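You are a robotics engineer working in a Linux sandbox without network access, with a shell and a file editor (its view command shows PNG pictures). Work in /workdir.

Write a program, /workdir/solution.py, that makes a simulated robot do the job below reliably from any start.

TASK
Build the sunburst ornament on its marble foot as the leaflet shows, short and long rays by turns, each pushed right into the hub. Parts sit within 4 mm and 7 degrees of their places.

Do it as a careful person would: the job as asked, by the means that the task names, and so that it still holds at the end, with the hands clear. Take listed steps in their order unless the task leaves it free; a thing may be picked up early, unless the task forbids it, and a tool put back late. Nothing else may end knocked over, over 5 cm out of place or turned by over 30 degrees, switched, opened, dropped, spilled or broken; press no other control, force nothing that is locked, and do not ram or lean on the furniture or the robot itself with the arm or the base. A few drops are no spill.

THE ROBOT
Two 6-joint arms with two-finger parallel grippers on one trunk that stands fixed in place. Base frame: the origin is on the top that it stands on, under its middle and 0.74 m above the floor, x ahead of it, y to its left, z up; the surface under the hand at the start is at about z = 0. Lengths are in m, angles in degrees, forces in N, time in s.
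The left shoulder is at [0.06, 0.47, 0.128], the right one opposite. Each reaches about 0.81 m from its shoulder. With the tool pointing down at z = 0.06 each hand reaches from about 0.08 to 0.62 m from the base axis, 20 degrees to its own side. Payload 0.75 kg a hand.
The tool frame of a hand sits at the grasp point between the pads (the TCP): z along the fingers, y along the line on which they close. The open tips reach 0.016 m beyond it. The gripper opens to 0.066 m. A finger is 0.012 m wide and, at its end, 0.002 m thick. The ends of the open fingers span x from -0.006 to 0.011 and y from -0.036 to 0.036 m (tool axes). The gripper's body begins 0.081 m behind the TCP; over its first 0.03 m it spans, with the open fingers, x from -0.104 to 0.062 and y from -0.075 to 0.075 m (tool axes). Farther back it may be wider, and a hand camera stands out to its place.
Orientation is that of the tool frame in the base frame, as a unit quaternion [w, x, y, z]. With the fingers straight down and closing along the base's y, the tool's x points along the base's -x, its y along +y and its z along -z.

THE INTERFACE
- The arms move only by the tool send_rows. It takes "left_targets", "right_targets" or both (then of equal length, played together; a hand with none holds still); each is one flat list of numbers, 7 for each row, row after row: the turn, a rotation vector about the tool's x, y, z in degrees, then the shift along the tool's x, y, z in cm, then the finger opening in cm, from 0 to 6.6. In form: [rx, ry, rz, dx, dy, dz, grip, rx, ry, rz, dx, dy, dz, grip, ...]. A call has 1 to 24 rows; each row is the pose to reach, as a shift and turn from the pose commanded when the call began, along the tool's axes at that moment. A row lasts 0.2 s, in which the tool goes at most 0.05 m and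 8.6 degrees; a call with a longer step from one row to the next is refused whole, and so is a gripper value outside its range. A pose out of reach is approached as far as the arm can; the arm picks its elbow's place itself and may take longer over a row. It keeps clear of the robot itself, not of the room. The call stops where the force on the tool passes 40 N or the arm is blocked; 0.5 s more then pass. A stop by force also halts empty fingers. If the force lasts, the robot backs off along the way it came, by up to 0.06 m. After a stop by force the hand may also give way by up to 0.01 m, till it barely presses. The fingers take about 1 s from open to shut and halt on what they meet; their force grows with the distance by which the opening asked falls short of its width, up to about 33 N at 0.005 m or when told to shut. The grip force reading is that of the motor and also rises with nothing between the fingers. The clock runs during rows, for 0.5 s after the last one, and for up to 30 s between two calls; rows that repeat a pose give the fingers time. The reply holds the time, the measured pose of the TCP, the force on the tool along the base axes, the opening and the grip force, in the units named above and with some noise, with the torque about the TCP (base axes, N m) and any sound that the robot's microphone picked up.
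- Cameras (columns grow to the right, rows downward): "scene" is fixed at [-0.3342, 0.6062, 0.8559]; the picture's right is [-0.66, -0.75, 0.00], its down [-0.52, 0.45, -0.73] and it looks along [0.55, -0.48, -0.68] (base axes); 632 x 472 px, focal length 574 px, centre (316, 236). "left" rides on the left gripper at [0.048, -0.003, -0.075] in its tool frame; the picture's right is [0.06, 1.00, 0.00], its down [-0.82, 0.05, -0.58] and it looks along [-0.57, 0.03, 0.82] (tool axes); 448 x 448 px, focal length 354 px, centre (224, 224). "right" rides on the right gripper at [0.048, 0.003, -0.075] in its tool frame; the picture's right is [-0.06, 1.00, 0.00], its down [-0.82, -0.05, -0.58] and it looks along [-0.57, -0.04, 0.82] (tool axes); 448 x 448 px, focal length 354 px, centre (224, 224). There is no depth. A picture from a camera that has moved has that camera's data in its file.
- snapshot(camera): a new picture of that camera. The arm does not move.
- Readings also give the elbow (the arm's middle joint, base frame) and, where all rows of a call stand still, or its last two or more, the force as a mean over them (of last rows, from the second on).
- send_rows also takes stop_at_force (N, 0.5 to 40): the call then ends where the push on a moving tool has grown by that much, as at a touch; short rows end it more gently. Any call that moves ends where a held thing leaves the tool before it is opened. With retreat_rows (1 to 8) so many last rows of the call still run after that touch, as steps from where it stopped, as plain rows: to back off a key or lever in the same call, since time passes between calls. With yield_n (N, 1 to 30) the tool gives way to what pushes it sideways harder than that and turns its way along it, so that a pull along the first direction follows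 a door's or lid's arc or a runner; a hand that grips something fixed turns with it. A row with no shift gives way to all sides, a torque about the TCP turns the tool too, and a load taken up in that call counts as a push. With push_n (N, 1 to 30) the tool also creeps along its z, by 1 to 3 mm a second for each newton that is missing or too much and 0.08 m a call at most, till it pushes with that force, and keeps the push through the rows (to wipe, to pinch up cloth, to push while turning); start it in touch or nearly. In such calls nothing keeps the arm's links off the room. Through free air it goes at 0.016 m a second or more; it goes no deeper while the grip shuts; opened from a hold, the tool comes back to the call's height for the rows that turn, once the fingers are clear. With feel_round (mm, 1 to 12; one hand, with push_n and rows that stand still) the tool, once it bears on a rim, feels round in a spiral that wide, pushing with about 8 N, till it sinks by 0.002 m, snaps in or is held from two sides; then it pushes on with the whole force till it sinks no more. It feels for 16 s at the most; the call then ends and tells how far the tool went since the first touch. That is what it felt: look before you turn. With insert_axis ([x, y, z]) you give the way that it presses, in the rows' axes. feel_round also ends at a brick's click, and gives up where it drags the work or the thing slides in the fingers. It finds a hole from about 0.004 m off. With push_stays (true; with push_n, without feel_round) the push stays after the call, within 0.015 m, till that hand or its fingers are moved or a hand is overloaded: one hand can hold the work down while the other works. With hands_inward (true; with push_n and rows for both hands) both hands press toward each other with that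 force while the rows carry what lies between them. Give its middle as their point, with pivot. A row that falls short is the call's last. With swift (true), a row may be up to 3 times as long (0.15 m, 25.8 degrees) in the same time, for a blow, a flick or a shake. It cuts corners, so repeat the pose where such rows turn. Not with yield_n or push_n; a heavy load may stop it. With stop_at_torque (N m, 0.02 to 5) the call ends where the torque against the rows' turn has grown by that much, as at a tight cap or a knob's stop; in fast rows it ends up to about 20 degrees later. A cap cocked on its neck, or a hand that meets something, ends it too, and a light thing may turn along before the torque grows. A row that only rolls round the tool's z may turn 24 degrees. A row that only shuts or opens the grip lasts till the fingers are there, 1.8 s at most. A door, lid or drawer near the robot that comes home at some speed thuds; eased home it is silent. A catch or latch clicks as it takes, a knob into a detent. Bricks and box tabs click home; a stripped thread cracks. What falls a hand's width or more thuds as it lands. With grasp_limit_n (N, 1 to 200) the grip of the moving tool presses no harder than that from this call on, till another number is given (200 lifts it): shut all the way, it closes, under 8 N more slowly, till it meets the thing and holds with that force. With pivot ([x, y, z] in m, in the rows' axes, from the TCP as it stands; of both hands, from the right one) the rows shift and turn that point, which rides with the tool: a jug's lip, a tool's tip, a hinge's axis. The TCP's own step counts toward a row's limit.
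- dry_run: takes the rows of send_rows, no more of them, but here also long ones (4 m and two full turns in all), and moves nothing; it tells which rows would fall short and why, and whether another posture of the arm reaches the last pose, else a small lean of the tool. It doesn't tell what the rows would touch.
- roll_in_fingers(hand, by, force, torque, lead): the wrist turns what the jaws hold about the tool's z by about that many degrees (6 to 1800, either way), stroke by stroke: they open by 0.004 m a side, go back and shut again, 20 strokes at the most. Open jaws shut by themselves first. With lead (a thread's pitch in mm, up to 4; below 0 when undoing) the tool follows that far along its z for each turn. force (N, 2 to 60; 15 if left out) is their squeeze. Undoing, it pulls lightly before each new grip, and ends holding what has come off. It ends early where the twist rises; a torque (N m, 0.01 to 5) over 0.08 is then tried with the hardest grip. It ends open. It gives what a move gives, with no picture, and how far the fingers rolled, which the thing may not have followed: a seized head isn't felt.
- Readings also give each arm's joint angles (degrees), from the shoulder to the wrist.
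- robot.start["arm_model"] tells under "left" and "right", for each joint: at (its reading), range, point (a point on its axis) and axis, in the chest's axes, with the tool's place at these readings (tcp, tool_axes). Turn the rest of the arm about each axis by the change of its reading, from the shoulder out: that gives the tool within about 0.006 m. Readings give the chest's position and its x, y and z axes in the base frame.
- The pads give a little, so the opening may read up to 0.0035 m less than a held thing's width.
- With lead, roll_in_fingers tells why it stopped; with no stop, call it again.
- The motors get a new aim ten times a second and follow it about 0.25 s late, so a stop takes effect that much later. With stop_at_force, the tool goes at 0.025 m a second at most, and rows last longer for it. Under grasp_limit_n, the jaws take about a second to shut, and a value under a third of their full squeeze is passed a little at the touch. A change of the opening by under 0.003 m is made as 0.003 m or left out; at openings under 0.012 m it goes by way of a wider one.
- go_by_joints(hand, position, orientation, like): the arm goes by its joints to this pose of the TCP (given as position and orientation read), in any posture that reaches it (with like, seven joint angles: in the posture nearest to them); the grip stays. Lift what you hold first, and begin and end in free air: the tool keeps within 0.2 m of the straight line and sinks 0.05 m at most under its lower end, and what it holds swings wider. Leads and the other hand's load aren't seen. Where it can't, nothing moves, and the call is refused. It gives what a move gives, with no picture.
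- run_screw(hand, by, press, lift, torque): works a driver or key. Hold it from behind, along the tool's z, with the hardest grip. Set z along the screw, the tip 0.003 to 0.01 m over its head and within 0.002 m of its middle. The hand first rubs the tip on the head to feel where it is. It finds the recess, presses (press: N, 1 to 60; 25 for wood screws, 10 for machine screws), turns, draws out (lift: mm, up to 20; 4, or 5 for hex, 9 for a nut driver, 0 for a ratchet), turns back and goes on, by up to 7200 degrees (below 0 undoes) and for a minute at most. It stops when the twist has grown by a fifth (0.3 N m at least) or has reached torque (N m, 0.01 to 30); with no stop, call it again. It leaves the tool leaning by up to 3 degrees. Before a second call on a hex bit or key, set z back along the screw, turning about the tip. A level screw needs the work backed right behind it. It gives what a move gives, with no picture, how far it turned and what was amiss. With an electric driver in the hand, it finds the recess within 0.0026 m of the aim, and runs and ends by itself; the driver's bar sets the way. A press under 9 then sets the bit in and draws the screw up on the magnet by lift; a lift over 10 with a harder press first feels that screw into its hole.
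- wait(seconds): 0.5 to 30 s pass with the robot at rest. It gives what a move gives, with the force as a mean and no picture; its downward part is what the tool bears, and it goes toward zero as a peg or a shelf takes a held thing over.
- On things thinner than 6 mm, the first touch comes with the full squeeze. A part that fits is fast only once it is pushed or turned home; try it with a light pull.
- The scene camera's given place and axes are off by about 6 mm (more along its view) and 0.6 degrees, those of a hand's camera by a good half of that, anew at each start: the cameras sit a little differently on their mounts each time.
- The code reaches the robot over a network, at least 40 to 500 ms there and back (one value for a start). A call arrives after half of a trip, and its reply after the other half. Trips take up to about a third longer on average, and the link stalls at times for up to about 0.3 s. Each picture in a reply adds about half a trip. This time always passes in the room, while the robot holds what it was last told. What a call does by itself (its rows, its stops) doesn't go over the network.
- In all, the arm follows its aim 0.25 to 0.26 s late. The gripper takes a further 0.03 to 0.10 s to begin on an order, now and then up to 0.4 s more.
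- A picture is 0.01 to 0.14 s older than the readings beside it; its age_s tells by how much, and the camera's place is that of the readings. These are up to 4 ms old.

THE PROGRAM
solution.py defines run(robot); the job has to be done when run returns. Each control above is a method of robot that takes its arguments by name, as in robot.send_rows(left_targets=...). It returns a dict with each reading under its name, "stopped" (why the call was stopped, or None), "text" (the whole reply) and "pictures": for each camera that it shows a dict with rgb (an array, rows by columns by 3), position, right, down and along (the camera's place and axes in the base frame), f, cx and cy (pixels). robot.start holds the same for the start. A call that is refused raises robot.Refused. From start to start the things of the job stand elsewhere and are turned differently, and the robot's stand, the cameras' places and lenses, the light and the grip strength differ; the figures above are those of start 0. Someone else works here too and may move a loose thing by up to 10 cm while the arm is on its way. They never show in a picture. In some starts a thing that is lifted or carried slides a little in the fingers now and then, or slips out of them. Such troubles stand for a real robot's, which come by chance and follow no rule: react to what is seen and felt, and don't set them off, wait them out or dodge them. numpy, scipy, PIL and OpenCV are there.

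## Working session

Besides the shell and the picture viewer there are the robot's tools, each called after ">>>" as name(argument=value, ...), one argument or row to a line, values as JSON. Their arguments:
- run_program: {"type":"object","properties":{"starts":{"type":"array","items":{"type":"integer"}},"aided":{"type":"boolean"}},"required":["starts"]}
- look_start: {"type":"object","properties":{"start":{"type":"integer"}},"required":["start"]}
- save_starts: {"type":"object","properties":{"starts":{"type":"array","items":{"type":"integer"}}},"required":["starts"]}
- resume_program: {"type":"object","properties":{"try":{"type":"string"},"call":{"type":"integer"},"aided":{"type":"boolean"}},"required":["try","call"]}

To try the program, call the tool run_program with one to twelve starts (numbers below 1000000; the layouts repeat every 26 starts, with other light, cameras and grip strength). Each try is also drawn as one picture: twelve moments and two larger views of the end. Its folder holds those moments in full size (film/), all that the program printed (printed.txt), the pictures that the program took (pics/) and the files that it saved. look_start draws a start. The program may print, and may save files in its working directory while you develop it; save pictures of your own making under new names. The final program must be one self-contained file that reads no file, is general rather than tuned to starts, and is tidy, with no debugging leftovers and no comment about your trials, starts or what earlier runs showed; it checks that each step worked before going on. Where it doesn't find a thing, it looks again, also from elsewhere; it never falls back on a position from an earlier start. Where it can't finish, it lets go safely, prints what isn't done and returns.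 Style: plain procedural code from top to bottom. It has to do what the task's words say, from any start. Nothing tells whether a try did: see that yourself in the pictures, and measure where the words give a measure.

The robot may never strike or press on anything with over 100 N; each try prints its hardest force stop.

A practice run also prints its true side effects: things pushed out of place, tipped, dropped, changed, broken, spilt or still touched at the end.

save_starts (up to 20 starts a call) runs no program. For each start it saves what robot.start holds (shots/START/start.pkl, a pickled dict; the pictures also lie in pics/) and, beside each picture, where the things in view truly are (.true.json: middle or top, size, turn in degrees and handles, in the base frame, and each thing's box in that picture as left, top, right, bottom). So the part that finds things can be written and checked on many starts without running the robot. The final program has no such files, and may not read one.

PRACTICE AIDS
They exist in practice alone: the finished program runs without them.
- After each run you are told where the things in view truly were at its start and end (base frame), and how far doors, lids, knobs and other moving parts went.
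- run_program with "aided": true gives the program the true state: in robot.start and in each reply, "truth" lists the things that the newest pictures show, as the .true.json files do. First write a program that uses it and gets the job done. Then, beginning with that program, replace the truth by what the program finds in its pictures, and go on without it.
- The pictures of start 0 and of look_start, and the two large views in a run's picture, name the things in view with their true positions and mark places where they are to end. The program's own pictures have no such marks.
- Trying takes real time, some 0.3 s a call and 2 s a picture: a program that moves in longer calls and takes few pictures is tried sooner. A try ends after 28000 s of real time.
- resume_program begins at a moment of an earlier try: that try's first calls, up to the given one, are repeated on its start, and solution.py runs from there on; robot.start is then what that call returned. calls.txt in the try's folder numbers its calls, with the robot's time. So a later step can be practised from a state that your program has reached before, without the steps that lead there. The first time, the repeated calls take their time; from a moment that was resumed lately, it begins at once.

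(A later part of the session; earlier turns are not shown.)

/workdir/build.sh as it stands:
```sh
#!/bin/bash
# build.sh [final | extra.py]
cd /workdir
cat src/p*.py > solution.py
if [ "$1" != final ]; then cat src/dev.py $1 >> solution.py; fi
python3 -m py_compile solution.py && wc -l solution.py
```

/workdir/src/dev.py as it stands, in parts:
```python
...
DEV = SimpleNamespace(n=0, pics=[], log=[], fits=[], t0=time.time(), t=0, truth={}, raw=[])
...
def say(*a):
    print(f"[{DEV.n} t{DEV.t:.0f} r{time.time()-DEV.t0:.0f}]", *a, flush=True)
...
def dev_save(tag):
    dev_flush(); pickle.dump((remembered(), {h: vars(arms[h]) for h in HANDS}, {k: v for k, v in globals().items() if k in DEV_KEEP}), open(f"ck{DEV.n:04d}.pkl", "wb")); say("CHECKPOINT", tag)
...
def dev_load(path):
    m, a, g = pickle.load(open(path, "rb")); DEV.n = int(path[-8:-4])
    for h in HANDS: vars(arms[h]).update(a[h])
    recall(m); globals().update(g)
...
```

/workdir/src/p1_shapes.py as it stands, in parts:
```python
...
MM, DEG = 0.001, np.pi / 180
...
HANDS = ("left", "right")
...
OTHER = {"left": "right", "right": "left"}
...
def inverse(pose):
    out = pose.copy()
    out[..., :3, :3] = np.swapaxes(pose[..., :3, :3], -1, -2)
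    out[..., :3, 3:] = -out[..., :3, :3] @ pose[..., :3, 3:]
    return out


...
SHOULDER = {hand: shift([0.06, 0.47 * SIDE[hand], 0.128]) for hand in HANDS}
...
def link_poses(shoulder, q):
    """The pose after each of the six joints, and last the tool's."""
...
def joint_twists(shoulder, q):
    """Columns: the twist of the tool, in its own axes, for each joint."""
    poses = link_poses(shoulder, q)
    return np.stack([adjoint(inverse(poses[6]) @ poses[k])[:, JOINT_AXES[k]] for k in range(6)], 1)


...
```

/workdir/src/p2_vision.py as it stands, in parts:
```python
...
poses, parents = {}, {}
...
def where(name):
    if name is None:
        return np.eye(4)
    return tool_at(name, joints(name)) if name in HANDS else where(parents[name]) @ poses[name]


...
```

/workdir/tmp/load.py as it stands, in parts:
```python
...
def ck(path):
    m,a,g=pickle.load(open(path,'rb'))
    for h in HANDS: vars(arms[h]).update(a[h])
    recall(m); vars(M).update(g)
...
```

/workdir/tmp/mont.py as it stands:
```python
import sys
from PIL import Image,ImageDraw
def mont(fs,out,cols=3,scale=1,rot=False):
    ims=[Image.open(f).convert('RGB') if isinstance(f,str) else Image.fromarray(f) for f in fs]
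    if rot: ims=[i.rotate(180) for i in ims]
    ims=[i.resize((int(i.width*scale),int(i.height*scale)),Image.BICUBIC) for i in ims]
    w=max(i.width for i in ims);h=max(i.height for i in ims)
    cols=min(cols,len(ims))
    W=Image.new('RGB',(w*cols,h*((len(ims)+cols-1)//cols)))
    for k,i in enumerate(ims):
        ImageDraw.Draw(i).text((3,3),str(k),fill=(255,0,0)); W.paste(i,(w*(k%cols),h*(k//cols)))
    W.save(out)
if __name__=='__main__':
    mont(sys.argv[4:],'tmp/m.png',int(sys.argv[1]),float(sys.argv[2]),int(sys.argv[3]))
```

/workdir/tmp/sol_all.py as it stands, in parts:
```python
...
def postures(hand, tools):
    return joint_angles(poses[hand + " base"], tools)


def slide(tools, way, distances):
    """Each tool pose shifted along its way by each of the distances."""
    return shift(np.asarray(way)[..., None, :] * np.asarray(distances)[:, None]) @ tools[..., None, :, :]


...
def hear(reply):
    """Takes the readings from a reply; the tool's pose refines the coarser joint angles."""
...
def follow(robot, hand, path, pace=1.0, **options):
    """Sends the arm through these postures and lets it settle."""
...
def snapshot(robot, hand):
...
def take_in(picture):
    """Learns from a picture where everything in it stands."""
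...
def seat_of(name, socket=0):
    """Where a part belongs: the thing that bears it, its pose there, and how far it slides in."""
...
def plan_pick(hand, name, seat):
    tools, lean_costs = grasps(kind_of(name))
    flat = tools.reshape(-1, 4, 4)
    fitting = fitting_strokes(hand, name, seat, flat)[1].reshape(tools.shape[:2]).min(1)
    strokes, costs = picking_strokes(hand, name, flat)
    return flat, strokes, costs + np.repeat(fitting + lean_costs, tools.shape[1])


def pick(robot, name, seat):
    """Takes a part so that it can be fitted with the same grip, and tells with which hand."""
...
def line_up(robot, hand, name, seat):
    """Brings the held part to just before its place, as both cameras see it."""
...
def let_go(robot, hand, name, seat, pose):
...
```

```bash
cd /workdir; sed -n '/CHECKPOINT survey/,$p' runs/015_start10/printed.txt | cut -c1-200 | head -120; python3 tmp/mont.py 6 0.36 0 $(ls runs/015_start10/o*.jpg | tail -n +8 | head -24)
```

```text
[25 t38 r64] CHECKPOINT survey
[25 t38 r64] PICK large bead
[27 t50 r79] go left [-60.  34.  73. -20.  76. -75.] cost 3.6 best 3.6 of 151
[28 t50 r81] pic 28 left largebead:0.77/5 smallbead:0.83/3
[30 t56 r88] creep 2 calls; miss [-0.22  1.16  0.47] rot [-0.18 -0.09 -0.2 ]
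[31 t56 r90] pic 31 left largebead:0.75/1 smallbead:0.79/1
[33 t60 r95] creep 2 calls; miss [-0.06  0.05  0.48] rot [-0.16 -0.15 -0.15]
[34 t62 r99] grip left (0,) -> 37.0 mm 22.8 N
[35 t62 r100] pic 35 left largebead:0.73/0
[37 t64 r106]   in hand [2.14 0.3  7.72] rot [171.26  30.35  30.85]
[37 t64 r106] pic 37 left largebead:0.66/0
[37 t64 r106] CHECKPOINT picked large bead
[39 t68 r111]    mouth [ 0.1   3.69 97.07] (entry 73) tilt [-0.38 -0.84] F [ 1.4 -1.   4.9] lag [-0.17  0.5   0.32 -0.61 -0.02  0.37] w 37.0
[39 t68 r111] go left [-67.   8.  97. -20.  81. -71.] cost 3.5 best 3.5 of 27
[41 t72 r117] go right [ 63.  13. 114.  86.  43. -68.] cost 0.9 best 0.9 of 36
[42 t72 r120] pic 42 left foot:0.90/2 largebead:0.54/2 smallbead:0.72/0
[43 t72 r124] pic 43 right foot:0.84/2 hubH:0.87/2 leaflet:0.91/5 largebead:0.83/3 hub:0.71/0
[44 t76 r128]    mouth [ 0.    2.57 82.84] (entry 73) tilt [-0.2  -1.05] F [0.5 0.7 4.3] lag [ 0.13  0.53  0.3  -0.88 -0.05  0.56] w 37.0
[45 t78 r132]    mouth [ 0.4  -1.52 78.99] (entry 73) tilt [-0.26  0.13] F [ 0.1 -1.   4.9] lag [ 0.25  0.61  0.15 -0.66  0.11  0.22] w 37.0
[46 t80 r136]    mouth [ 0.49 -0.26 79.36] (entry 73) tilt [-0.29  0.16] F [ 1.  -0.9  4.6] lag [ 0.24  0.58  0.26 -0.62  0.06  0.26] w 37.0
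[47 t82 r139]    mouth [ 0.22 -0.11 78.91] (entry 73) tilt [-0.27  0.17] F [ 0.8 -0.2  4.8] lag [ 0.26  0.53  0.29 -0.62  0.05  0.25] w 37.0
[47 t82 r139] creep 4 calls; miss [ 0.1  -0.2   0.14] rot [0.12 0.21 0.38]
[48 t82 r141] pic 48 left foot:0.90/2 largebead:0.54/1 smallbead:0.68/1
[49 t82 r145] pic 49 right foot:0.84/1 hubH:0.88/1 leaflet:0.93/4 largebead:0.90/5 hub:0.72/0
[50 t87 r149]    mouth [ 0.75  0.1  76.59] (entry 73) tilt [-0.35  0.29] F [1.  0.  3.9] lag [ 0.19  0.48  0.46 -0.5  -0.08  0.18] w 37.0
[51 t89 r152]    mouth [-0.34 -0.01 74.51] (entry 73) tilt [-0.22  0.29] F [ 0.7 -2.2  4.4] lag [ 0.19  0.39  0.27 -0.54  0.08  0.14] w 37.0
[51 t89 r152] creep 2 calls; miss [-0.56  0.34  1.38] rot [0.06 0.32 0.35]
[52 t89 r154] pic 52 left foot:0.90/2 largebead:0.56/1 smallbead:0.68/2
[53 t89 r158]   in hand [2.05 0.25 7.99] rot [171.18  30.45  30.96]
[53 t89 r158] pic 53 right foot:0.83/1 hubH:0.88/1 leaflet:0.93/3 largebead:0.90/5 hub:0.72/0
[54 t93 r163]    mouth [-0.72 -0.11 65.61] (entry 73) tilt [-0.36  0.37] F [ 0.4 -1.7  3.8] lag [ 0.11  0.57  0.21 -0.42  0.01  0.02] w 37.0
[55 t96 r168]    mouth [-0.2   0.38  0.26] (entry 73) tilt [-0.44  0.49] F [ 2.5 -2.8 11.1] lag [-0.02  0.74  0.47 -0.25 -0.37  0.18] w 37.0
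[56 t96 r170] pic 56 left foot:0.87/6 largebead:0.67/1
[57 t96 r175] pic 57 right foot:0.92/1 largebead:0.61/1
[58 t101 r181] grip left (0.0544,) -> 54.0 mm 0.1 N
[60 t103 r186] pic 60 left foot:0.89/3 largebead:0.83/2 smallbead:0.88/1
[61 t103 r189] FITTED large bead foot [-0.11  0.44 48.65] rot [   0.98   -0.71 -101.38]
[61 t103 r189] pic 61 right foot:0.79/2 largebead:0.74/4
[61 t103 r189] CHECKPOINT fitted large bead
[61 t103 r189] PICK small bead
[63 t109 r195] go left [-50.  38.  69. -13.  89. -40.] cost 4.3 best 4.3 of 237
[64 t109 r197] pic 64 left smallbead:0.76/10
[66 t114 r201] creep 2 calls; miss [-0.59  0.21 -1.33] rot [-0.1  -0.04  0.1 ]
[67 t114 r203] pic 67 left smallbead:0.84/5
[69 t119 r208] creep 2 calls; miss [-0.28 -0.01  0.05] rot [-0.33 -0.16  0.17]
[70 t120 r211] grip left (0,) -> 26.6 mm 23.2 N
[71 t120 r213] pic 71 left smallbead:0.88/0
[73 t123 r218]   in hand [3.04 0.45 8.21] rot [-166.05   44.95  -29.77]
[73 t123 r218] pic 73 left smallbead:0.77/0
[73 t123 r218] CHECKPOINT picked small bead
[75 t128 r229]    mouth [ 0.23  2.08 56.97] (entry 41) tilt [ 0.72 -0.41] F [  5.5 -11.7   0.2] lag [ 0.07 -0.79  0.33 -0.7  -0.08 -0.08] w 26.6
[75 t128 r229] go left [-67.   2. 106. -21.  68. -95.] cost 2.4 best 2.4 of 26
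[77 t130 r232] go right [ 69.  10. 118.  96.  31. -83.] cost 0.8 best 0.8 of 52
[78 t130 r234] pic 78 left foot:0.91/1 largebead:0.93/0 smallbead:0.69/2
[79 t130 r238] pic 79 right foot:0.84/1 hubH:0.88/1 leaflet:0.86/3 largebead:0.54/2 smallbead:0.79/1 hub:0.67/1
[80 t134 r242]    mouth [ 0.78  2.24 50.26] (entry 41) tilt [-0.43 -0.46] F [ 1.1 -2.4  4.6] lag [-0.13  0.32  0.25 -0.27  0.03  0.06] w 26.6
[81 t136 r246]    mouth [-0.61 -1.39 47.77] (entry 41) tilt [-0.12 -0.26] F [ 0.2 -0.8  4.2] lag [ 0.14  0.62  0.02 -0.46  0.16  0.01] w 26.6
[82 t138 r250]    mouth [ 0.24  0.11 48.  ] (entry 41) tilt [-0.18 -0.26] F [0.4 0.1 5. ] lag [ 0.09  0.62  0.16 -0.44  0.07 -0.02] w 26.6
[82 t138 r250] creep 3 calls; miss [ 0.32 -0.26 -0.74] rot [ 0.17 -0.11  0.42]
[83 t138 r252] pic 83 left foot:0.92/0 smallbead:0.74/1
[84 t138 r255] pic 84 right foot:0.85/1 hubH:0.88/0 leaflet:0.87/3 largebead:0.56/2 smallbead:0.73/1 hub:0.70/0
[85 t142 r259]    mouth [-0.19 -0.12 44.74] (entry 41) tilt [-0.19 -0.16] F [-0.2  0.9  3.9] lag [ 0.04  0.65  0.05 -0.33  0.07 -0.17] w 26.6
[85 t142 r259] creep 1 calls; miss [ 0.17  0.22 -0.51] rot [ 0.1  -0.02  0.45]
[86 t142 r261] pic 86 left foot:0.93/2 largebead:0.92/1 smallbead:0.76/0
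[87 t142 r265]   in hand [3.16 0.46 8.22] rot [-166.19   45.34  -28.98]
[87 t142 r265] pic 87 right foot:0.85/1 hubH:0.88/0 leaflet:0.87/2 largebead:0.61/2 smallbead:0.89/0 hub:0.68/1
[88 t147 r270]    mouth [-0.1  -0.1  35.23] (entry 41) tilt [-0.31 -0.18] F [ 0.5 -0.3  5.9] lag [ 0.03  0.77 -0.02 -0.3   0.17 -0.08] w 26.6
[89 t149 r274]    mouth [ 0.79 -0.11  0.92] (entry 41) tilt [-0.38  0.06] F [ 0.4  0.7 11.2] lag [-0.06  0.77  0.31 -0.08 -0.26 -0.18] w 26.6
[90 t149 r277] pic 90 left foot:0.92/4 largebead:0.91/0 smallbead:0.83/1
[91 t149 r281] pic 91 right foot:0.91/1 hubH:0.79/1 largebead:0.70/1 smallbead:0.88/1
[92 t154 r287] grip left (0.044,) -> 43.7 mm 0.0 N
[94 t156 r292] pic 94 left foot:0.85/1 hubH:0.79/1 largebead:0.80/8 smallbead:0.92/1
[95 t156 r294] FITTED small bead foot [ 0.42 -0.18 75.08] rot [ -0.23   0.01 -24.03]
[95 t156 r294] pic 95 right foot:0.87/1 hubH:0.84/1 leaflet:0.81/2 largebead:0.64/1 smallbead:0.85/1 hub:0.69/0
[95 t156 r294] CHECKPOINT fitted small bead
[95 t156 r294] PICK hub
[97 t162 r301] go left [ -9. -22. 148. -50.  66. -61.] cost 1.8 best 1.8 of 36
[98 t162 r303] pic 98 left hubH:0.79/5 hub:0.60/3
[100 t167 r309] creep 2 calls; miss [-0.04  0.59  0.45] rot [ 0.05 -0.11 -0.2 ]
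[101 t167 r311] pic 101 left hubH:0.77/2 hub:0.57/1
[102 t171 r315] creep 1 calls; miss [ 0.89 -0.41  0.88] rot [ 0.08 -0.05 -0.23]
[103 t172 r317] grip left (0,) -> 17.8 mm 23.4 N
[104 t172 r319] pic 104 left hub:0.51/0
[106 t175 r325]   in hand [-6.71  0.47 16.5 ] rot [165.78  -0.22  68.52]
[106 t175 r325] pic 106 left hub:0.50/0
[106 t175 r325] CHECKPOINT picked hub
[108 t179 r331]    mouth [-2.42 -0.05 41.86] (entry 20) tilt [ 0.05 -0.49] F [ 1.8 -0.5  2.4] lag [ 0.05  0.64 -0.13 -0.77 -0.38  0.28] w 17.8
[108 t179 r331] go left [ -71.  -20.  131.  -27.   28. -142.] cost 1.0 best 1.0 of 1
[110 t182 r338] go right [  63.   17.   93.   48.   49. -114.] cost 0.5 best 0.5 of 77
[111 t182 r341] pic 111 left hub:0.66/0
[112 t182 r345] pic 112 right foot:0.85/6 hubH:0.77/14 largebead:0.75/0 smallbead:0.85/1 hub:0.72/5
[113 t187 r350]    mouth [-0.75 -0.48 27.52] (entry 20) tilt [-0.28 -0.55] F [0.6 0.3 2.8] lag [ 0.21  0.5  -0.26 -0.33  0.21 -0.12] w 17.8
[114 t189 r353]    mouth [-0.34  0.1  26.06] (entry 20) tilt [ 0.21 -0.08] F [0.  0.7 3.8] lag [ 0.2   0.46 -0.11 -0.68 -0.09  0.03] w 17.8
[114 t189 r353] creep 2 calls; miss [-0.2  -0.11 -0.28] rot [-0.05 -0.21  0.17]
[115 t189 r356] pic 115 left hub:0.65/1
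[116 t189 r360] pic 116 right foot:0.86/1 hubH:0.76/10 largebead:0.74/1 smallbead:0.80/1 hub:0.73/1
[117 t193 r365]    mouth [-0.03  0.27 22.97] (entry 20) tilt [ 0.27 -0.08] F [-0.2 -0.4  4.6] lag [ 0.19  0.36 -0.   -0.77 -0.14  0.12] w 17.8
[117 t193 r365] creep 1 calls; miss [-0.05 -0.27  0.  ] rot [-0.06 -0.27  0.16]
[118 t193 r367] pic 118 left hub:0.65/1
[119 t193 r370]   in hand [-6.7   0.53 16.45] rot [165.82  -0.24  68.55]
[119 t193 r370] pic 119 right foot:0.86/1 hubH:0.79/8 largebead:0.75/1 smallbead:0.81/1 hub:0.74/1
[120 t198 r376]    mouth [ 0.22 -0.28 13.09] (entry 20) tilt [0.21 0.08] F [-0.7 -0.6  3.4] lag [ 0.22  0.36 -0.02 -0.62 -0.12  0.16] w 17.8
[121 t200 r382]    mouth [ 0.67 -0.44  0.25] (entry 20) tilt [-0.08  0.08] F [-0.5  2.7  8.8] lag [ 0.23  0.65  0.05 -0.72 -0.19  0.34] w 17.8
[122 t200 r385] pic 122 left hub:0.45/5
[123 t200 r389] pic 123 right foot:0.86/1 hubH:0.82/5 largebead:0.75/1 smallbead:0.79/2 hub:0.73/3
[124 t204 r395] grip left (0.034,) -> 33.7 mm 0.1 N
[126 t206 r401] pic 126 left foot:0.80/1 hub:0.67/1
[127 t206 r404] FITTED hub foot [ -0.09   0.53 125.89] rot [ 0.03 -0.83 -0.05]
[127 t206 r404] pic 127 right foot:0.85/1 hubH:0.84/4 largebead:0.73/1 smallbead:0.80/1 hub:0.75/4
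[127 t206 r404] CHECKPOINT fitted hub
[127 t206 r404]    foot on None [139.02  99.42  -0.43] rot [  0.1   0.  -89.8]
[127 t206 r404]    hub holder on None [210.52 266.77  -0.2 ] rot [   0.04    0.02 -100.31]
[127 t206 r404]    ray holder on None [ 205.63 -184.67   -0.1 ] rot [  -0.     -0.04 -129.18]
[127 t206 r404]    leaflet on None [466.69 420.45   0.03] rot [ -0.03   0.02 -76.04]
[127 t206 r404]    large bead on foot [-0.14  0.46 48.96] rot [  -0.52    0.29 -101.47]
[127 t206 r404]    small bead on foot [ 0.41 -0.19 75.04] rot [ -0.31   0.29 -23.99]
[127 t206 r404]    hub on foot [ -0.09   0.53 125.89] rot [ 0.03 -0.83 -0.05]
[127 t206 r404]    short ray 0 on ray holder [-66.27 -25.91   8.97] rot [ 0.04  0.29 -0.01]
[127 t206 r404]    short ray 1 on ray holder [-22.08 -26.11   8.95] rot [-0.08  0.16 -0.01]
[127 t206 r404]    short ray 2 on ray holder [ 21.98 -26.29   8.77] rot [-0.01 -0.07 -0.01]
```

View /workdir/tmp/m.png

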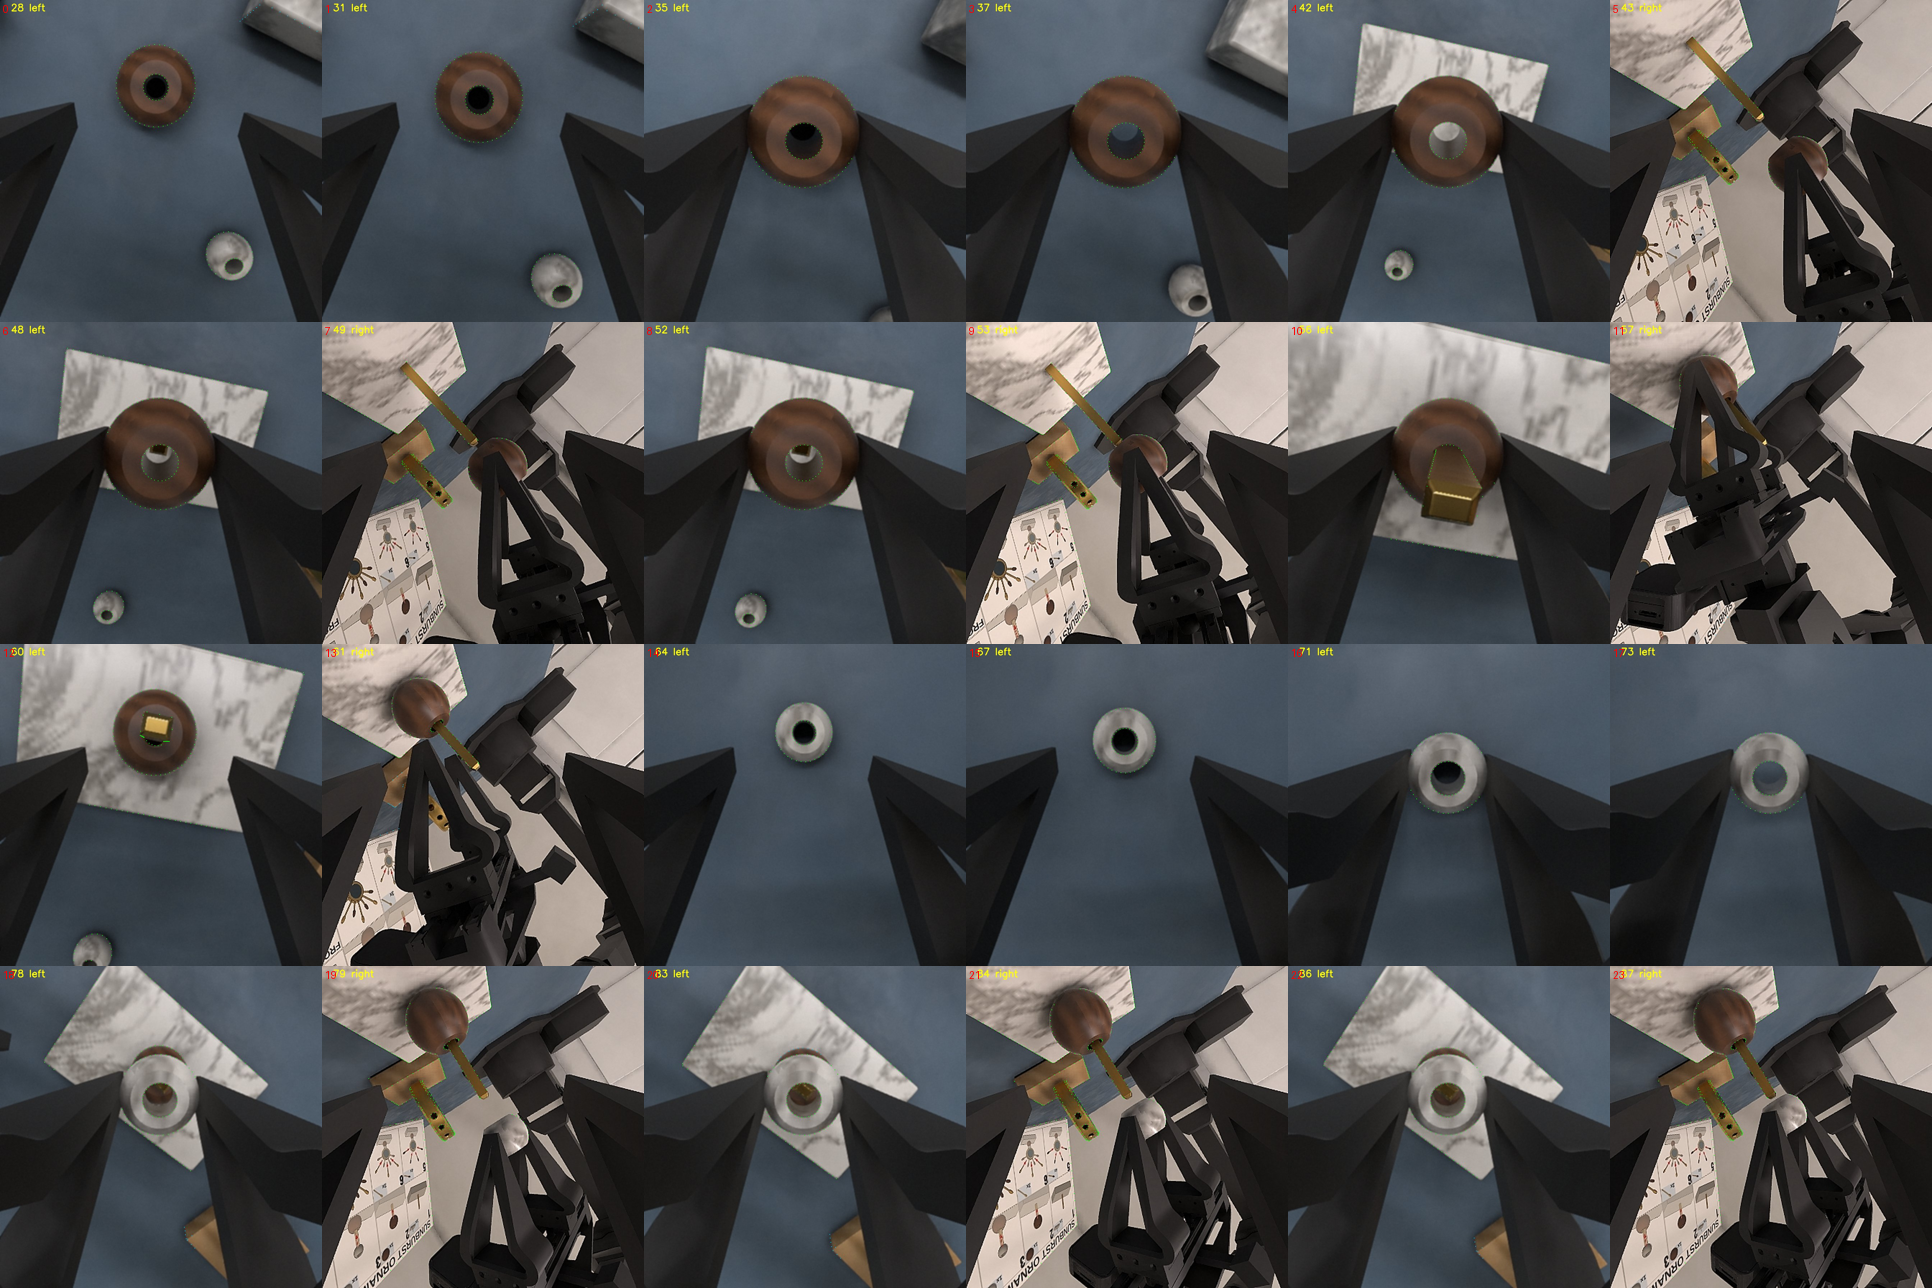

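```bash
cd /workdir; cat > tmp/t8.py <<'E'
from load import *
for run in sys.argv[1:]:
  L=pickle.load(open(run+'/log.pkl','rb'))
  for h in HANDS:
    A=[];T=[]
    for n,hh,aim,read,F,Tq,load,d in L:
        if hh!=h: continue
        tool=link_poses(SHOULDER[h],read)[6]; R=tool[:3,:3]; J=joint_twists(SHOULDER[h],read)
        T.append(-J.T@np.r_[R.T@Tq,R.T@F]); A.append(aim-read)
    A=np.array(A);T=np.array(T)
    if len(A)<8: continue
    fits=[np.polyfit(T[:,j],A[:,j],1) for j in range(6)]
    print(run,h,len(A),'K',np.array([1/f[0] for f in fits]).round(0),'bias',np.degrees([f[1] for f in fits]).round(2),'res',np.degrees([np.std(A[:,j]-np.polyval(fits[j],T[:,j])) for j in range(6)]).round(2),'tau sd',T.std(0).round(2))
E
python3 tmp/t8.py runs/015_start10 runs/015_start1
cat > tmp/x1.py <<'E'

def dev_main(robot):
    dev_load("/workdir/runs/015_start10/ck0127.pkl"); hear(robot.start)
    name = "short ray 0"; seat = seat_of(name, SOCKET)
    hand = pick(robot, name, seat)
    pose, trim = line_up(robot, hand, name, seat)
    dev_save("lined")
    bearer, _, depth = seat
    tool = where(bearer) @ pose @ inverse(poses[name]); axis = (where(bearer) @ pose)[:3, 2]
    start = depth + 0.003
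    for stop in np.array([10, 5, 0, -5, -10, -15, -20, -25]) * MM:
        follow(robot, hand, postures(hand, slide(tool, axis, np.linspace(start, stop, 3)[1:])) + trim); start = stop
        take_in(snapshot(robot, OTHER[hand])); say(DEV.truth.get("marble foot"))
    let_go(robot, hand, name, seat, pose)
SOCKET = 1
E
./build.sh tmp/x1.py; python3 -c "
import sys; sys.path.insert(0,'tmp')
from load import *
ck('runs/015_start10/ck0127.pkl')
for k in range(-3,4):
  n='short ray 0' if k%2 else 'long ray 0'; s=seat_of(n,k); print(k,(where('hub')@s[1])[:3,2],[plan_pick(h,n,s)[2].min() for h in HANDS])"
```

```text
runs/015_start10 left 48 K [793. 214. 418. 410. 447. -60.] bias [-0.    0.1  -0.05 -0.27 -0.02 -0.12] res [0.26 0.33 0.33 0.45 0.28 0.4 ] tau sd [0.33 1.56 1.5  0.24 0.95 0.05]
runs/015_start10 right 8 K [1128.  231.  295. -139. -940.  -16.] bias [ 0.06  0.01 -0.    0.58  0.14 -0.27] res [0.15 0.53 0.26 0.49 0.2  0.38] tau sd [0.92 1.05 2.9  0.49 1.58 0.07]
runs/015_start1 left 28 K [-378.  251.  313. -208. 1667.  676.] bias [ 0.01 -0.31  0.08 -1.16  0.22  0.48] res [0.41 0.33 0.23 0.37 0.19 0.28] tau sd [0.63 1.56 1.66 0.47 0.81 0.04]
1368 solution.py
-3 [-0.003  0.955  0.296] [np.float64(1.2704638760712692), np.float64(inf)]
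-2 [-0.003  0.752  0.659] [np.float64(1.7199605906591073), np.float64(inf)]
-1 [-0.002  0.419  0.908] [np.float64(1.2337583480843852), np.float64(inf)]
0 [-0.002  0.013  1.   ] [np.float64(1.719804623365633), np.float64(1.9853379010115795)]
1 [-0.    -0.394  0.919] [np.float64(1.465725329725105), np.float64(1.3002210856523104)]
2 [ 0.001 -0.734  0.679] [np.float64(2.7102498952063354), np.float64(0.981994448356575)]
3 [ 0.002 -0.947  0.322] [np.float64(3.8403642620108496), np.float64(0.9728594617129217)]
```

>>> resume_program(
  try="runs/015_start10",
  call=127,
  aided=true,
)

```text
start 10: the program ran to its end; ended at 290 s after 57 calls; force stops 0; side effects: none; picture: runs/016_start10/film.png
truly, at the start (base frame, m): large bead middle [0.232, 0.004, 0.016], turned -49.0 degrees; small bead middle [0.306, 0.085, 0.011], turned -100.0 degrees; round hub middle [0.212, 0.267, 0.064], turned -101.0 degrees; short ray middle [0.227, -0.117, 0.049], turned -129.0 degrees; long ray middle [0.251, -0.167, 0.066], turned -129.0 degrees; short ray middle [0.2, -0.151, 0.049], turned -129.0 degrees; long ray middle [0.224, -0.199, 0.066], turned -129.0 degrees; short ray middle [0.172, -0.185, 0.049], turned -129.0 degrees; long ray middle [0.199, -0.237, 0.066], turned -129.0 degrees; short ray middle [0.144, -0.219, 0.049], turned -129.0 degrees; marble foot middle [0.14, 0.1, 0.053], turned -90.0 degrees; hub holder middle [0.212, 0.267, 0.019], turned -101.0 degrees; ray holder middle [0.206, -0.184, 0.014], turned -129.0 degrees; leaflet middle [0.466, 0.413, 0.133], turned -76.0 degrees
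truly, at the end (base frame, m): large bead middle [0.141, 0.1, 0.048], turned -63.0 degrees; small bead middle [0.14, 0.099, 0.075], turned -57.0 degrees; round hub middle [0.14, 0.1, 0.126], turned -90.0 degrees; short ray middle [0.141, 0.074, 0.179], turned -175.0 degrees; long ray middle [0.251, -0.167, 0.066], turned -129.0 degrees; short ray middle [0.2, -0.151, 0.049], turned -129.0 degrees; long ray middle [0.224, -0.199, 0.066], turned -129.0 degrees; short ray middle [0.172, -0.185, 0.049], turned -129.0 degrees; long ray middle [0.199, -0.237, 0.066], turned -129.0 degrees; short ray middle [0.144, -0.219, 0.049], turned -129.0 degrees; marble foot middle [0.14, 0.1, 0.053], turned -90.0 degrees; hub holder middle [0.21, 0.268, 0.019], turned -101.0 degrees; ray holder middle [0.206, -0.184, 0.014], turned -129.0 degrees; leaflet middle [0.466, 0.413, 0.133], turned -76.0 degrees
77 t282 r430]    mouth [-4.46  0.58 -7.88] (entry 15) tilt [0.44 0.34] F [-0.1 -7.1  9.8] lag [ 0.22  0.79  0.59  0.59 -0.61 -0.56] w 11.8
[178 t282 r431] {'name': 'marble foot', 'centre': [0.14, 0.1, 0.053], 'size': [0.14, 0.09, 0.105], 'yaw': -90.0, 'tilt': 0, 'foot_top_z': [0.0, 0.105]}
[178 t282 r431] pic 178 left rH:0.74/0 hub:0.30/5 sr0:0.46/0 sr2:0.60/2 sr3:0.43/3
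[179 t284 r437]    mouth [-6.47 -0.18 -7.9 ] (entry 15) tilt [0.77 0.62] F [-0.1 -8.8 13.2] lag [ 0.32  1.22  0.67  0.2  -0.8  -0.9 ] w 11.8
[180 t284 r439] {'name': 'marble foot', 'centre': [0.14, 0.1, 0.053], 'size': [0.14, 0.09, 0.105], 'yaw': -90.0, 'tilt': 0, 'foot_top_z': [0.0, 0.105]}
[180 t284 r439] pic 180 left rH:0.75/0 hub:0.28/4 sr0:0.45/1 sr2:0.62/1 sr3:0.42/0
[181 t287 r446] grip right (np.float64(0.0288),) -> 28.9 mm 0.0 N
[183 t289 r451] pic 183 right hub:0.61/17 sr0:0.48/7
[184 t289 r453] pic 184 left rH:0.74/0 hub:0.57/2 sr0:0.47/14 sr2:0.54/1 sr3:0.42/0 lr2:0.62/0
[184 t289 r453]    foot on None [139.08  99.67  -0.39] rot [  0.1    0.01 -89.79]
[184 t289 r453]    hub holder on None [210.56 267.12  -0.18] rot [   0.04    0.02 -100.29]
[184 t289 r453]    ray holder on None [ 205.93 -184.52   -0.15] rot [  -0.02   -0.16 -129.11]
[184 t289 r453]    leaflet on None [466.73 420.9    0.03] rot [ -0.03   0.02 -76.02]
[184 t289 r453]    large bead on foot [-0.13  0.46 48.96] rot [  -0.56    0.31 -101.49]
[184 t289 r453]    small bead on foot [ 0.42 -0.19 75.02] rot [ -0.32   0.31 -23.98]
[184 t289 r453]    hub on foot [ -0.02   0.56 125.48] rot [ 0.12 -0.47  0.11]
[184 t289 r453]    short ray 0 on hub [ 8.64 -0.01 20.58] rot [-19.45  22.96 -76.23]
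[184 t289 r453]    short ray 1 on ray holder [-22.08 -26.15   9.04] rot [-0.12  0.23 -0.01]
[184 t289 r453]    short ray 2 on ray holder [ 21.98 -26.1    8.47] rot [ 0.26 -0.17  0.04]
[184 t289 r453]    short ray 3 on ray holder [ 66.11 -25.89   8.96] rot [0.32 0.1  0.07]
[184 t289 r453]    long ray 0 on ray holder [-43.89  26.18   8.88] rot [1.37 2.06 0.1 ]
[184 t289 r453]    long ray 1 on ray holder [-0.11 25.99  8.77] rot [ 2.04 -0.12  0.01]
[184 t289 r453]    long ray 2 on ray holder [44.09 26.16  8.84] rot [-1.99  0.74 -0.07]
[184 t289 r453]    left [ 0.23 -0.41  0.24 -0.09  0.01  2.32] +- [0.31 0.07 0.03 0.01 0.02 0.34] cam [ 0.87 -0.45  3.94] rot [-0.02 -0.05 -0.05]
[184 t289 r453]    right [ 0.17 -0.33  0.03 -0.21  0.5   0.07] +- [0.31 0.09 0.06 0.02 0.02 0.34] cam [ 3.   -1.91  5.92] rot [ 0.39  0.36 -0.07]
[184 t289 r453] END
```

```bash
cd /workdir; grep -v "marble foot" runs/016_start10/printed.txt | cut -c1-200 | head -62; python3 tmp/mont.py 6 0.36 0 $(ls runs/016_start10/o*.jpg | head -24); ls runs/016_start10/pics | tail -4; cat $(ls runs/016_start10/pics/*true* | tail -1)
```

```text
[127 t0 r290] PICK short ray 0
[129 t212 r295] go right [  55.   27.   77.   16.  101. -146.] cost 1.3 best 1.3 of 156
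[130 t212 r296] pic 130 right rH:0.96/3 sr0:0.82/1 sr1:0.86/0 lr0:0.73/1
[132 t217 r301] creep 2 calls; miss [ 1.12  1.26 -0.36] rot [-0.24  0.14  0.16]
[133 t217 r303] pic 133 right sr0:0.83/4 sr1:0.86/3 lr0:0.86/6
[136 t223 r310] creep 3 calls; miss [0.21 0.52 0.23] rot [-0.64 -0.5   0.32]
[137 t225 r312] grip right (0,) -> 11.8 mm 22.7 N
[138 t225 r314] pic 138 right sr0:0.78/0
[140 t227 r318]   in hand [36.48 -1.05 64.24] rot [ -38.53 -144.62    9.47]
[140 t227 r318] pic 140 right sr0:0.78/1
[140 t227 r318] CHECKPOINT picked short ray 0
[142 t231 r325]    mouth [-0.3   2.38 36.43] (entry 15) tilt [-0.27 -0.72] F [2.5 4.3 5.6] lag [-0.11 -0.2   0.98  0.98 -0.6  -0.37] w 11.8
[142 t231 r325] go right [  67.   20.   69.   41.   77. -106.] cost 0.3 best 0.3 of 17
[144 t235 r332] go left [-54. -28. 139. -73.  46. -28.] cost 0.6 best 0.6 of 122
[145 t235 r333] pic 145 right sr0:0.72/2
[146 t235 r336] pic 146 left rH:0.74/6 hub:0.51/7 sr0:0.57/9 sr2:0.54/2 sr3:0.48/3 lr2:0.78/0
[147 t238 r339]    mouth [ 0.65  3.17 22.35] (entry 15) tilt [-0.14 -0.93] F [-0.6  1.4  4.5] lag [-0.04  0.23  0.21  0.99 -0.04 -0.26] w 11.8
[148 t240 r342]    mouth [-0.09 -0.24 18.4 ] (entry 15) tilt [-0.09  0.14] F [3.6 5.1 4.6] lag [-0.07 -0.12  0.3   0.89  0.04 -0.15] w 11.8
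[149 t242 r345]    mouth [ 1.65 -0.92 18.18] (entry 15) tilt [-0.5   0.25] F [3.7 8.7 5.4] lag [-0.16 -0.26  0.11  0.96  0.04 -0.3 ] w 11.8
[150 t244 r348]    mouth [ 1.53 -1.33 20.64] (entry 15) tilt [-0.64  0.36] F [2.4 4.1 2.8] lag [-0.21 -0.11 -0.15  0.95 -0.03 -0.29] w 11.8
[151 t246 r351]    mouth [-0.05 -0.03 23.67] (entry 15) tilt [-0.52  0.33] F [-2.8 -8.8 -1.1] lag [-0.14  0.16 -0.11  0.93 -0.18 -0.43] w 11.8
[152 t248 r354]    mouth [-0.67  1.01 22.55] (entry 15) tilt [-0.36  0.2 ] F [-1.7 -5.2  0.4] lag [-0.07  0.22  0.01  0.97 -0.19 -0.4 ] w 11.8
[153 t250 r357]    mouth [-1.95  1.48 22.23] (entry 15) tilt [-0.1   0.04] F [ 0.8 -0.8  3.2] lag [-0.01  0.13  0.39  1.01 -0.18 -0.4 ] w 11.8
[153 t250 r357] creep 7 calls; miss [ 0.1  -2.26 -1.54] rot [-0.06 -0.01  0.11]
[154 t250 r358] pic 154 right sr0:0.65/7
[155 t250 r361] pic 155 left rH:0.76/1 hub:0.52/3 sr0:0.47/1 sr2:0.57/2 sr3:0.48/0 lr2:0.74/0
[156 t254 r364]    mouth [-0.23  0.53 15.43] (entry 15) tilt [-0.4  -0.01] F [2.9 4.9 4.8] lag [-0.11 -0.28  0.65  1.21 -0.17 -0.59] w 11.8
[157 t256 r368]    mouth [ 1.28  0.1  14.57] (entry 15) tilt [-0.6   0.06] F [4.7 9.7 4.3] lag [-0.11 -0.52  0.48  1.21 -0.11 -0.32] w 11.8
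[158 t258 r372]    mouth [ 2.45 -0.96 15.72] (entry 15) tilt [-0.96  0.28] F [2.1 2.6 0. ] lag [-0.11 -0.44 -0.04  1.11  0.   -0.47] w 11.8
[159 t260 r374]    mouth [-0.27 -0.45 19.99] (entry 15) tilt [-0.73  0.2 ] F [-0.4 -1.4  0.3] lag [-0.13 -0.16 -0.06  1.1  -0.02 -0.47] w 11.8
[160 t262 r378]    mouth [-1.13 -0.08 19.97] (entry 15) tilt [-0.53  0.07] F [ 0.7 -2.   1. ] lag [-0.16 -0.02  0.05  1.15  0.01 -0.51] w 11.8
[161 t264 r381]    mouth [-1.51  0.33 19.32] (entry 15) tilt [-0.3  -0.04] F [1.9 6.1 5.4] lag [-0.18 -0.06  0.34  1.21 -0.05 -0.39] w 11.8
[162 t266 r383]    mouth [ 0.49  0.35 16.25] (entry 15) tilt [-0.47 -0.06] F [3.4 7.9 4.6] lag [-0.19 -0.22  0.27  1.29  0.01 -0.32] w 11.8
[162 t266 r383] creep 7 calls; miss [1.32 0.35 1.25] rot [-0.43  0.19  0.13]
[163 t266 r385] pic 163 right sr0:0.60/8
[164 t266 r388]   in hand [36.54 -0.81 65.01] rot [ -36.41 -144.67    9.34]
[164 t266 r388] pic 164 left rH:0.73/1 hub:0.53/3 sr0:0.55/1 sr2:0.57/2 sr3:0.44/0 lr2:0.76/0
[164 t266 r388] CHECKPOINT lined
[165 t269 r391]    mouth [-0.1  -0.66 13.16] (entry 15) tilt [-0.24  0.3 ] F [ 0.6 -2.1  3.3] lag [-0.01  0.07  0.24  0.89 -0.37 -0.14] w 11.8
[166 t269 r394] pic 166 left rH:0.74/1 hub:0.53/1 sr0:0.55/1 sr2:0.59/2 sr3:0.44/0 lr2:0.72/0
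[167 t271 r398]    mouth [-0.41  0.21  8.83] (entry 15) tilt [-0.26  0.3 ] F [-0.8 -1.7  3.1] lag [ 0.07  0.09  0.33  0.89 -0.42 -0.27] w 11.8
[168 t271 r400] pic 168 left rH:0.73/0 hub:0.52/1 sr0:0.58/2 sr2:0.60/2 sr3:0.44/0
[169 t273 r404]    mouth [-1.38  0.66  3.78] (entry 15) tilt [-0.09  0.23] F [1.5 1.7 5.4] lag [ 0.07  0.06  0.38  0.88 -0.27 -0.15] w 11.8
[170 t273 r406] pic 170 left rH:0.75/1 hub:0.53/2 sr0:0.56/1 sr2:0.58/2 sr3:0.46/0
[171 t275 r409]    mouth [-1.66  0.7  -0.75] (entry 15) tilt [-0.11  0.25] F [0.4 1.1 4.3] lag [ 0.08  0.03  0.52  0.89 -0.38 -0.21] w 11.8
[172 t275 r411] pic 172 left rH:0.74/1 hub:0.54/2 sr0:0.57/0 sr2:0.57/1 sr3:0.42/0
[173 t277 r416]    mouth [-1.6   0.41 -5.03] (entry 15) tilt [-0.08  0.33] F [1.5 1.9 5.8] lag [ 0.11  0.12  0.46  0.81 -0.45 -0.15] w 11.8
[174 t277 r418] pic 174 left rH:0.74/0 hub:0.49/3 sr0:0.54/4 sr2:0.60/2 sr3:0.47/0
[175 t280 r423]    mouth [-2.95  0.39 -7.2 ] (entry 15) tilt [0.22 0.39] F [ 0.1 -5.1  5.5] lag [ 0.18  0.4   0.44  0.6  -0.45 -0.22] w 11.8
[176 t280 r425] pic 176 left rH:0.73/0 hub:0.41/8 sr0:0.52/0 sr2:0.62/2 sr3:0.46/0
[177 t282 r430]    mouth [-4.46  0.58 -7.88] (entry 15) tilt [0.44 0.34] F [-0.1 -7.1  9.8] lag [ 0.22  0.79  0.59  0.59 -0.61 -0.56] w 11.8
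[178 t282 r431] pic 178 left rH:0.74/0 hub:0.30/5 sr0:0.46/0 sr2:0.60/2 sr3:0.43/3
[179 t284 r437]    mouth [-6.47 -0.18 -7.9 ] (entry 15) tilt [0.77 0.62] F [-0.1 -8.8 13.2] lag [ 0.32  1.22  0.67  0.2  -0.8  -0.9 ] w 11.8
[180 t284 r439] pic 180 left rH:0.75/0 hub:0.28/4 sr0:0.45/1 sr2:0.62/1 sr3:0.42/0
[181 t287 r446] grip right (np.float64(0.0288),) -> 28.9 mm 0.0 N
[183 t289 r451] pic 183 right hub:0.61/17 sr0:0.48/7
[184 t289 r453] pic 184 left rH:0.74/0 hub:0.57/2 sr0:0.47/14 sr2:0.54/1 sr3:0.42/0 lr2:0.62/0
[184 t289 r453]    foot on None [139.08  99.67  -0.39] rot [  0.1    0.01 -89.79]
[184 t289 r453]    hub holder on None [210.56 267.12  -0.18] rot [   0.04    0.02 -100.29]
[184 t289 r453]    ray holder on None [ 205.93 -184.52   -0.15] rot [  -0.02   -0.16 -129.11]
[184 t289 r453]    leaflet on None [466.73 420.9    0.03] rot [ -0.03   0.02 -76.02]
[184 t289 r453]    large bead on foot [-0.13  0.46 48.96] rot [  -0.56    0.31 -101.49]
218_right.json
218_right.png
219_left.json
219_left.pngls: cannot access 'runs/016_start10/pics/*true*': No such file or directory
```

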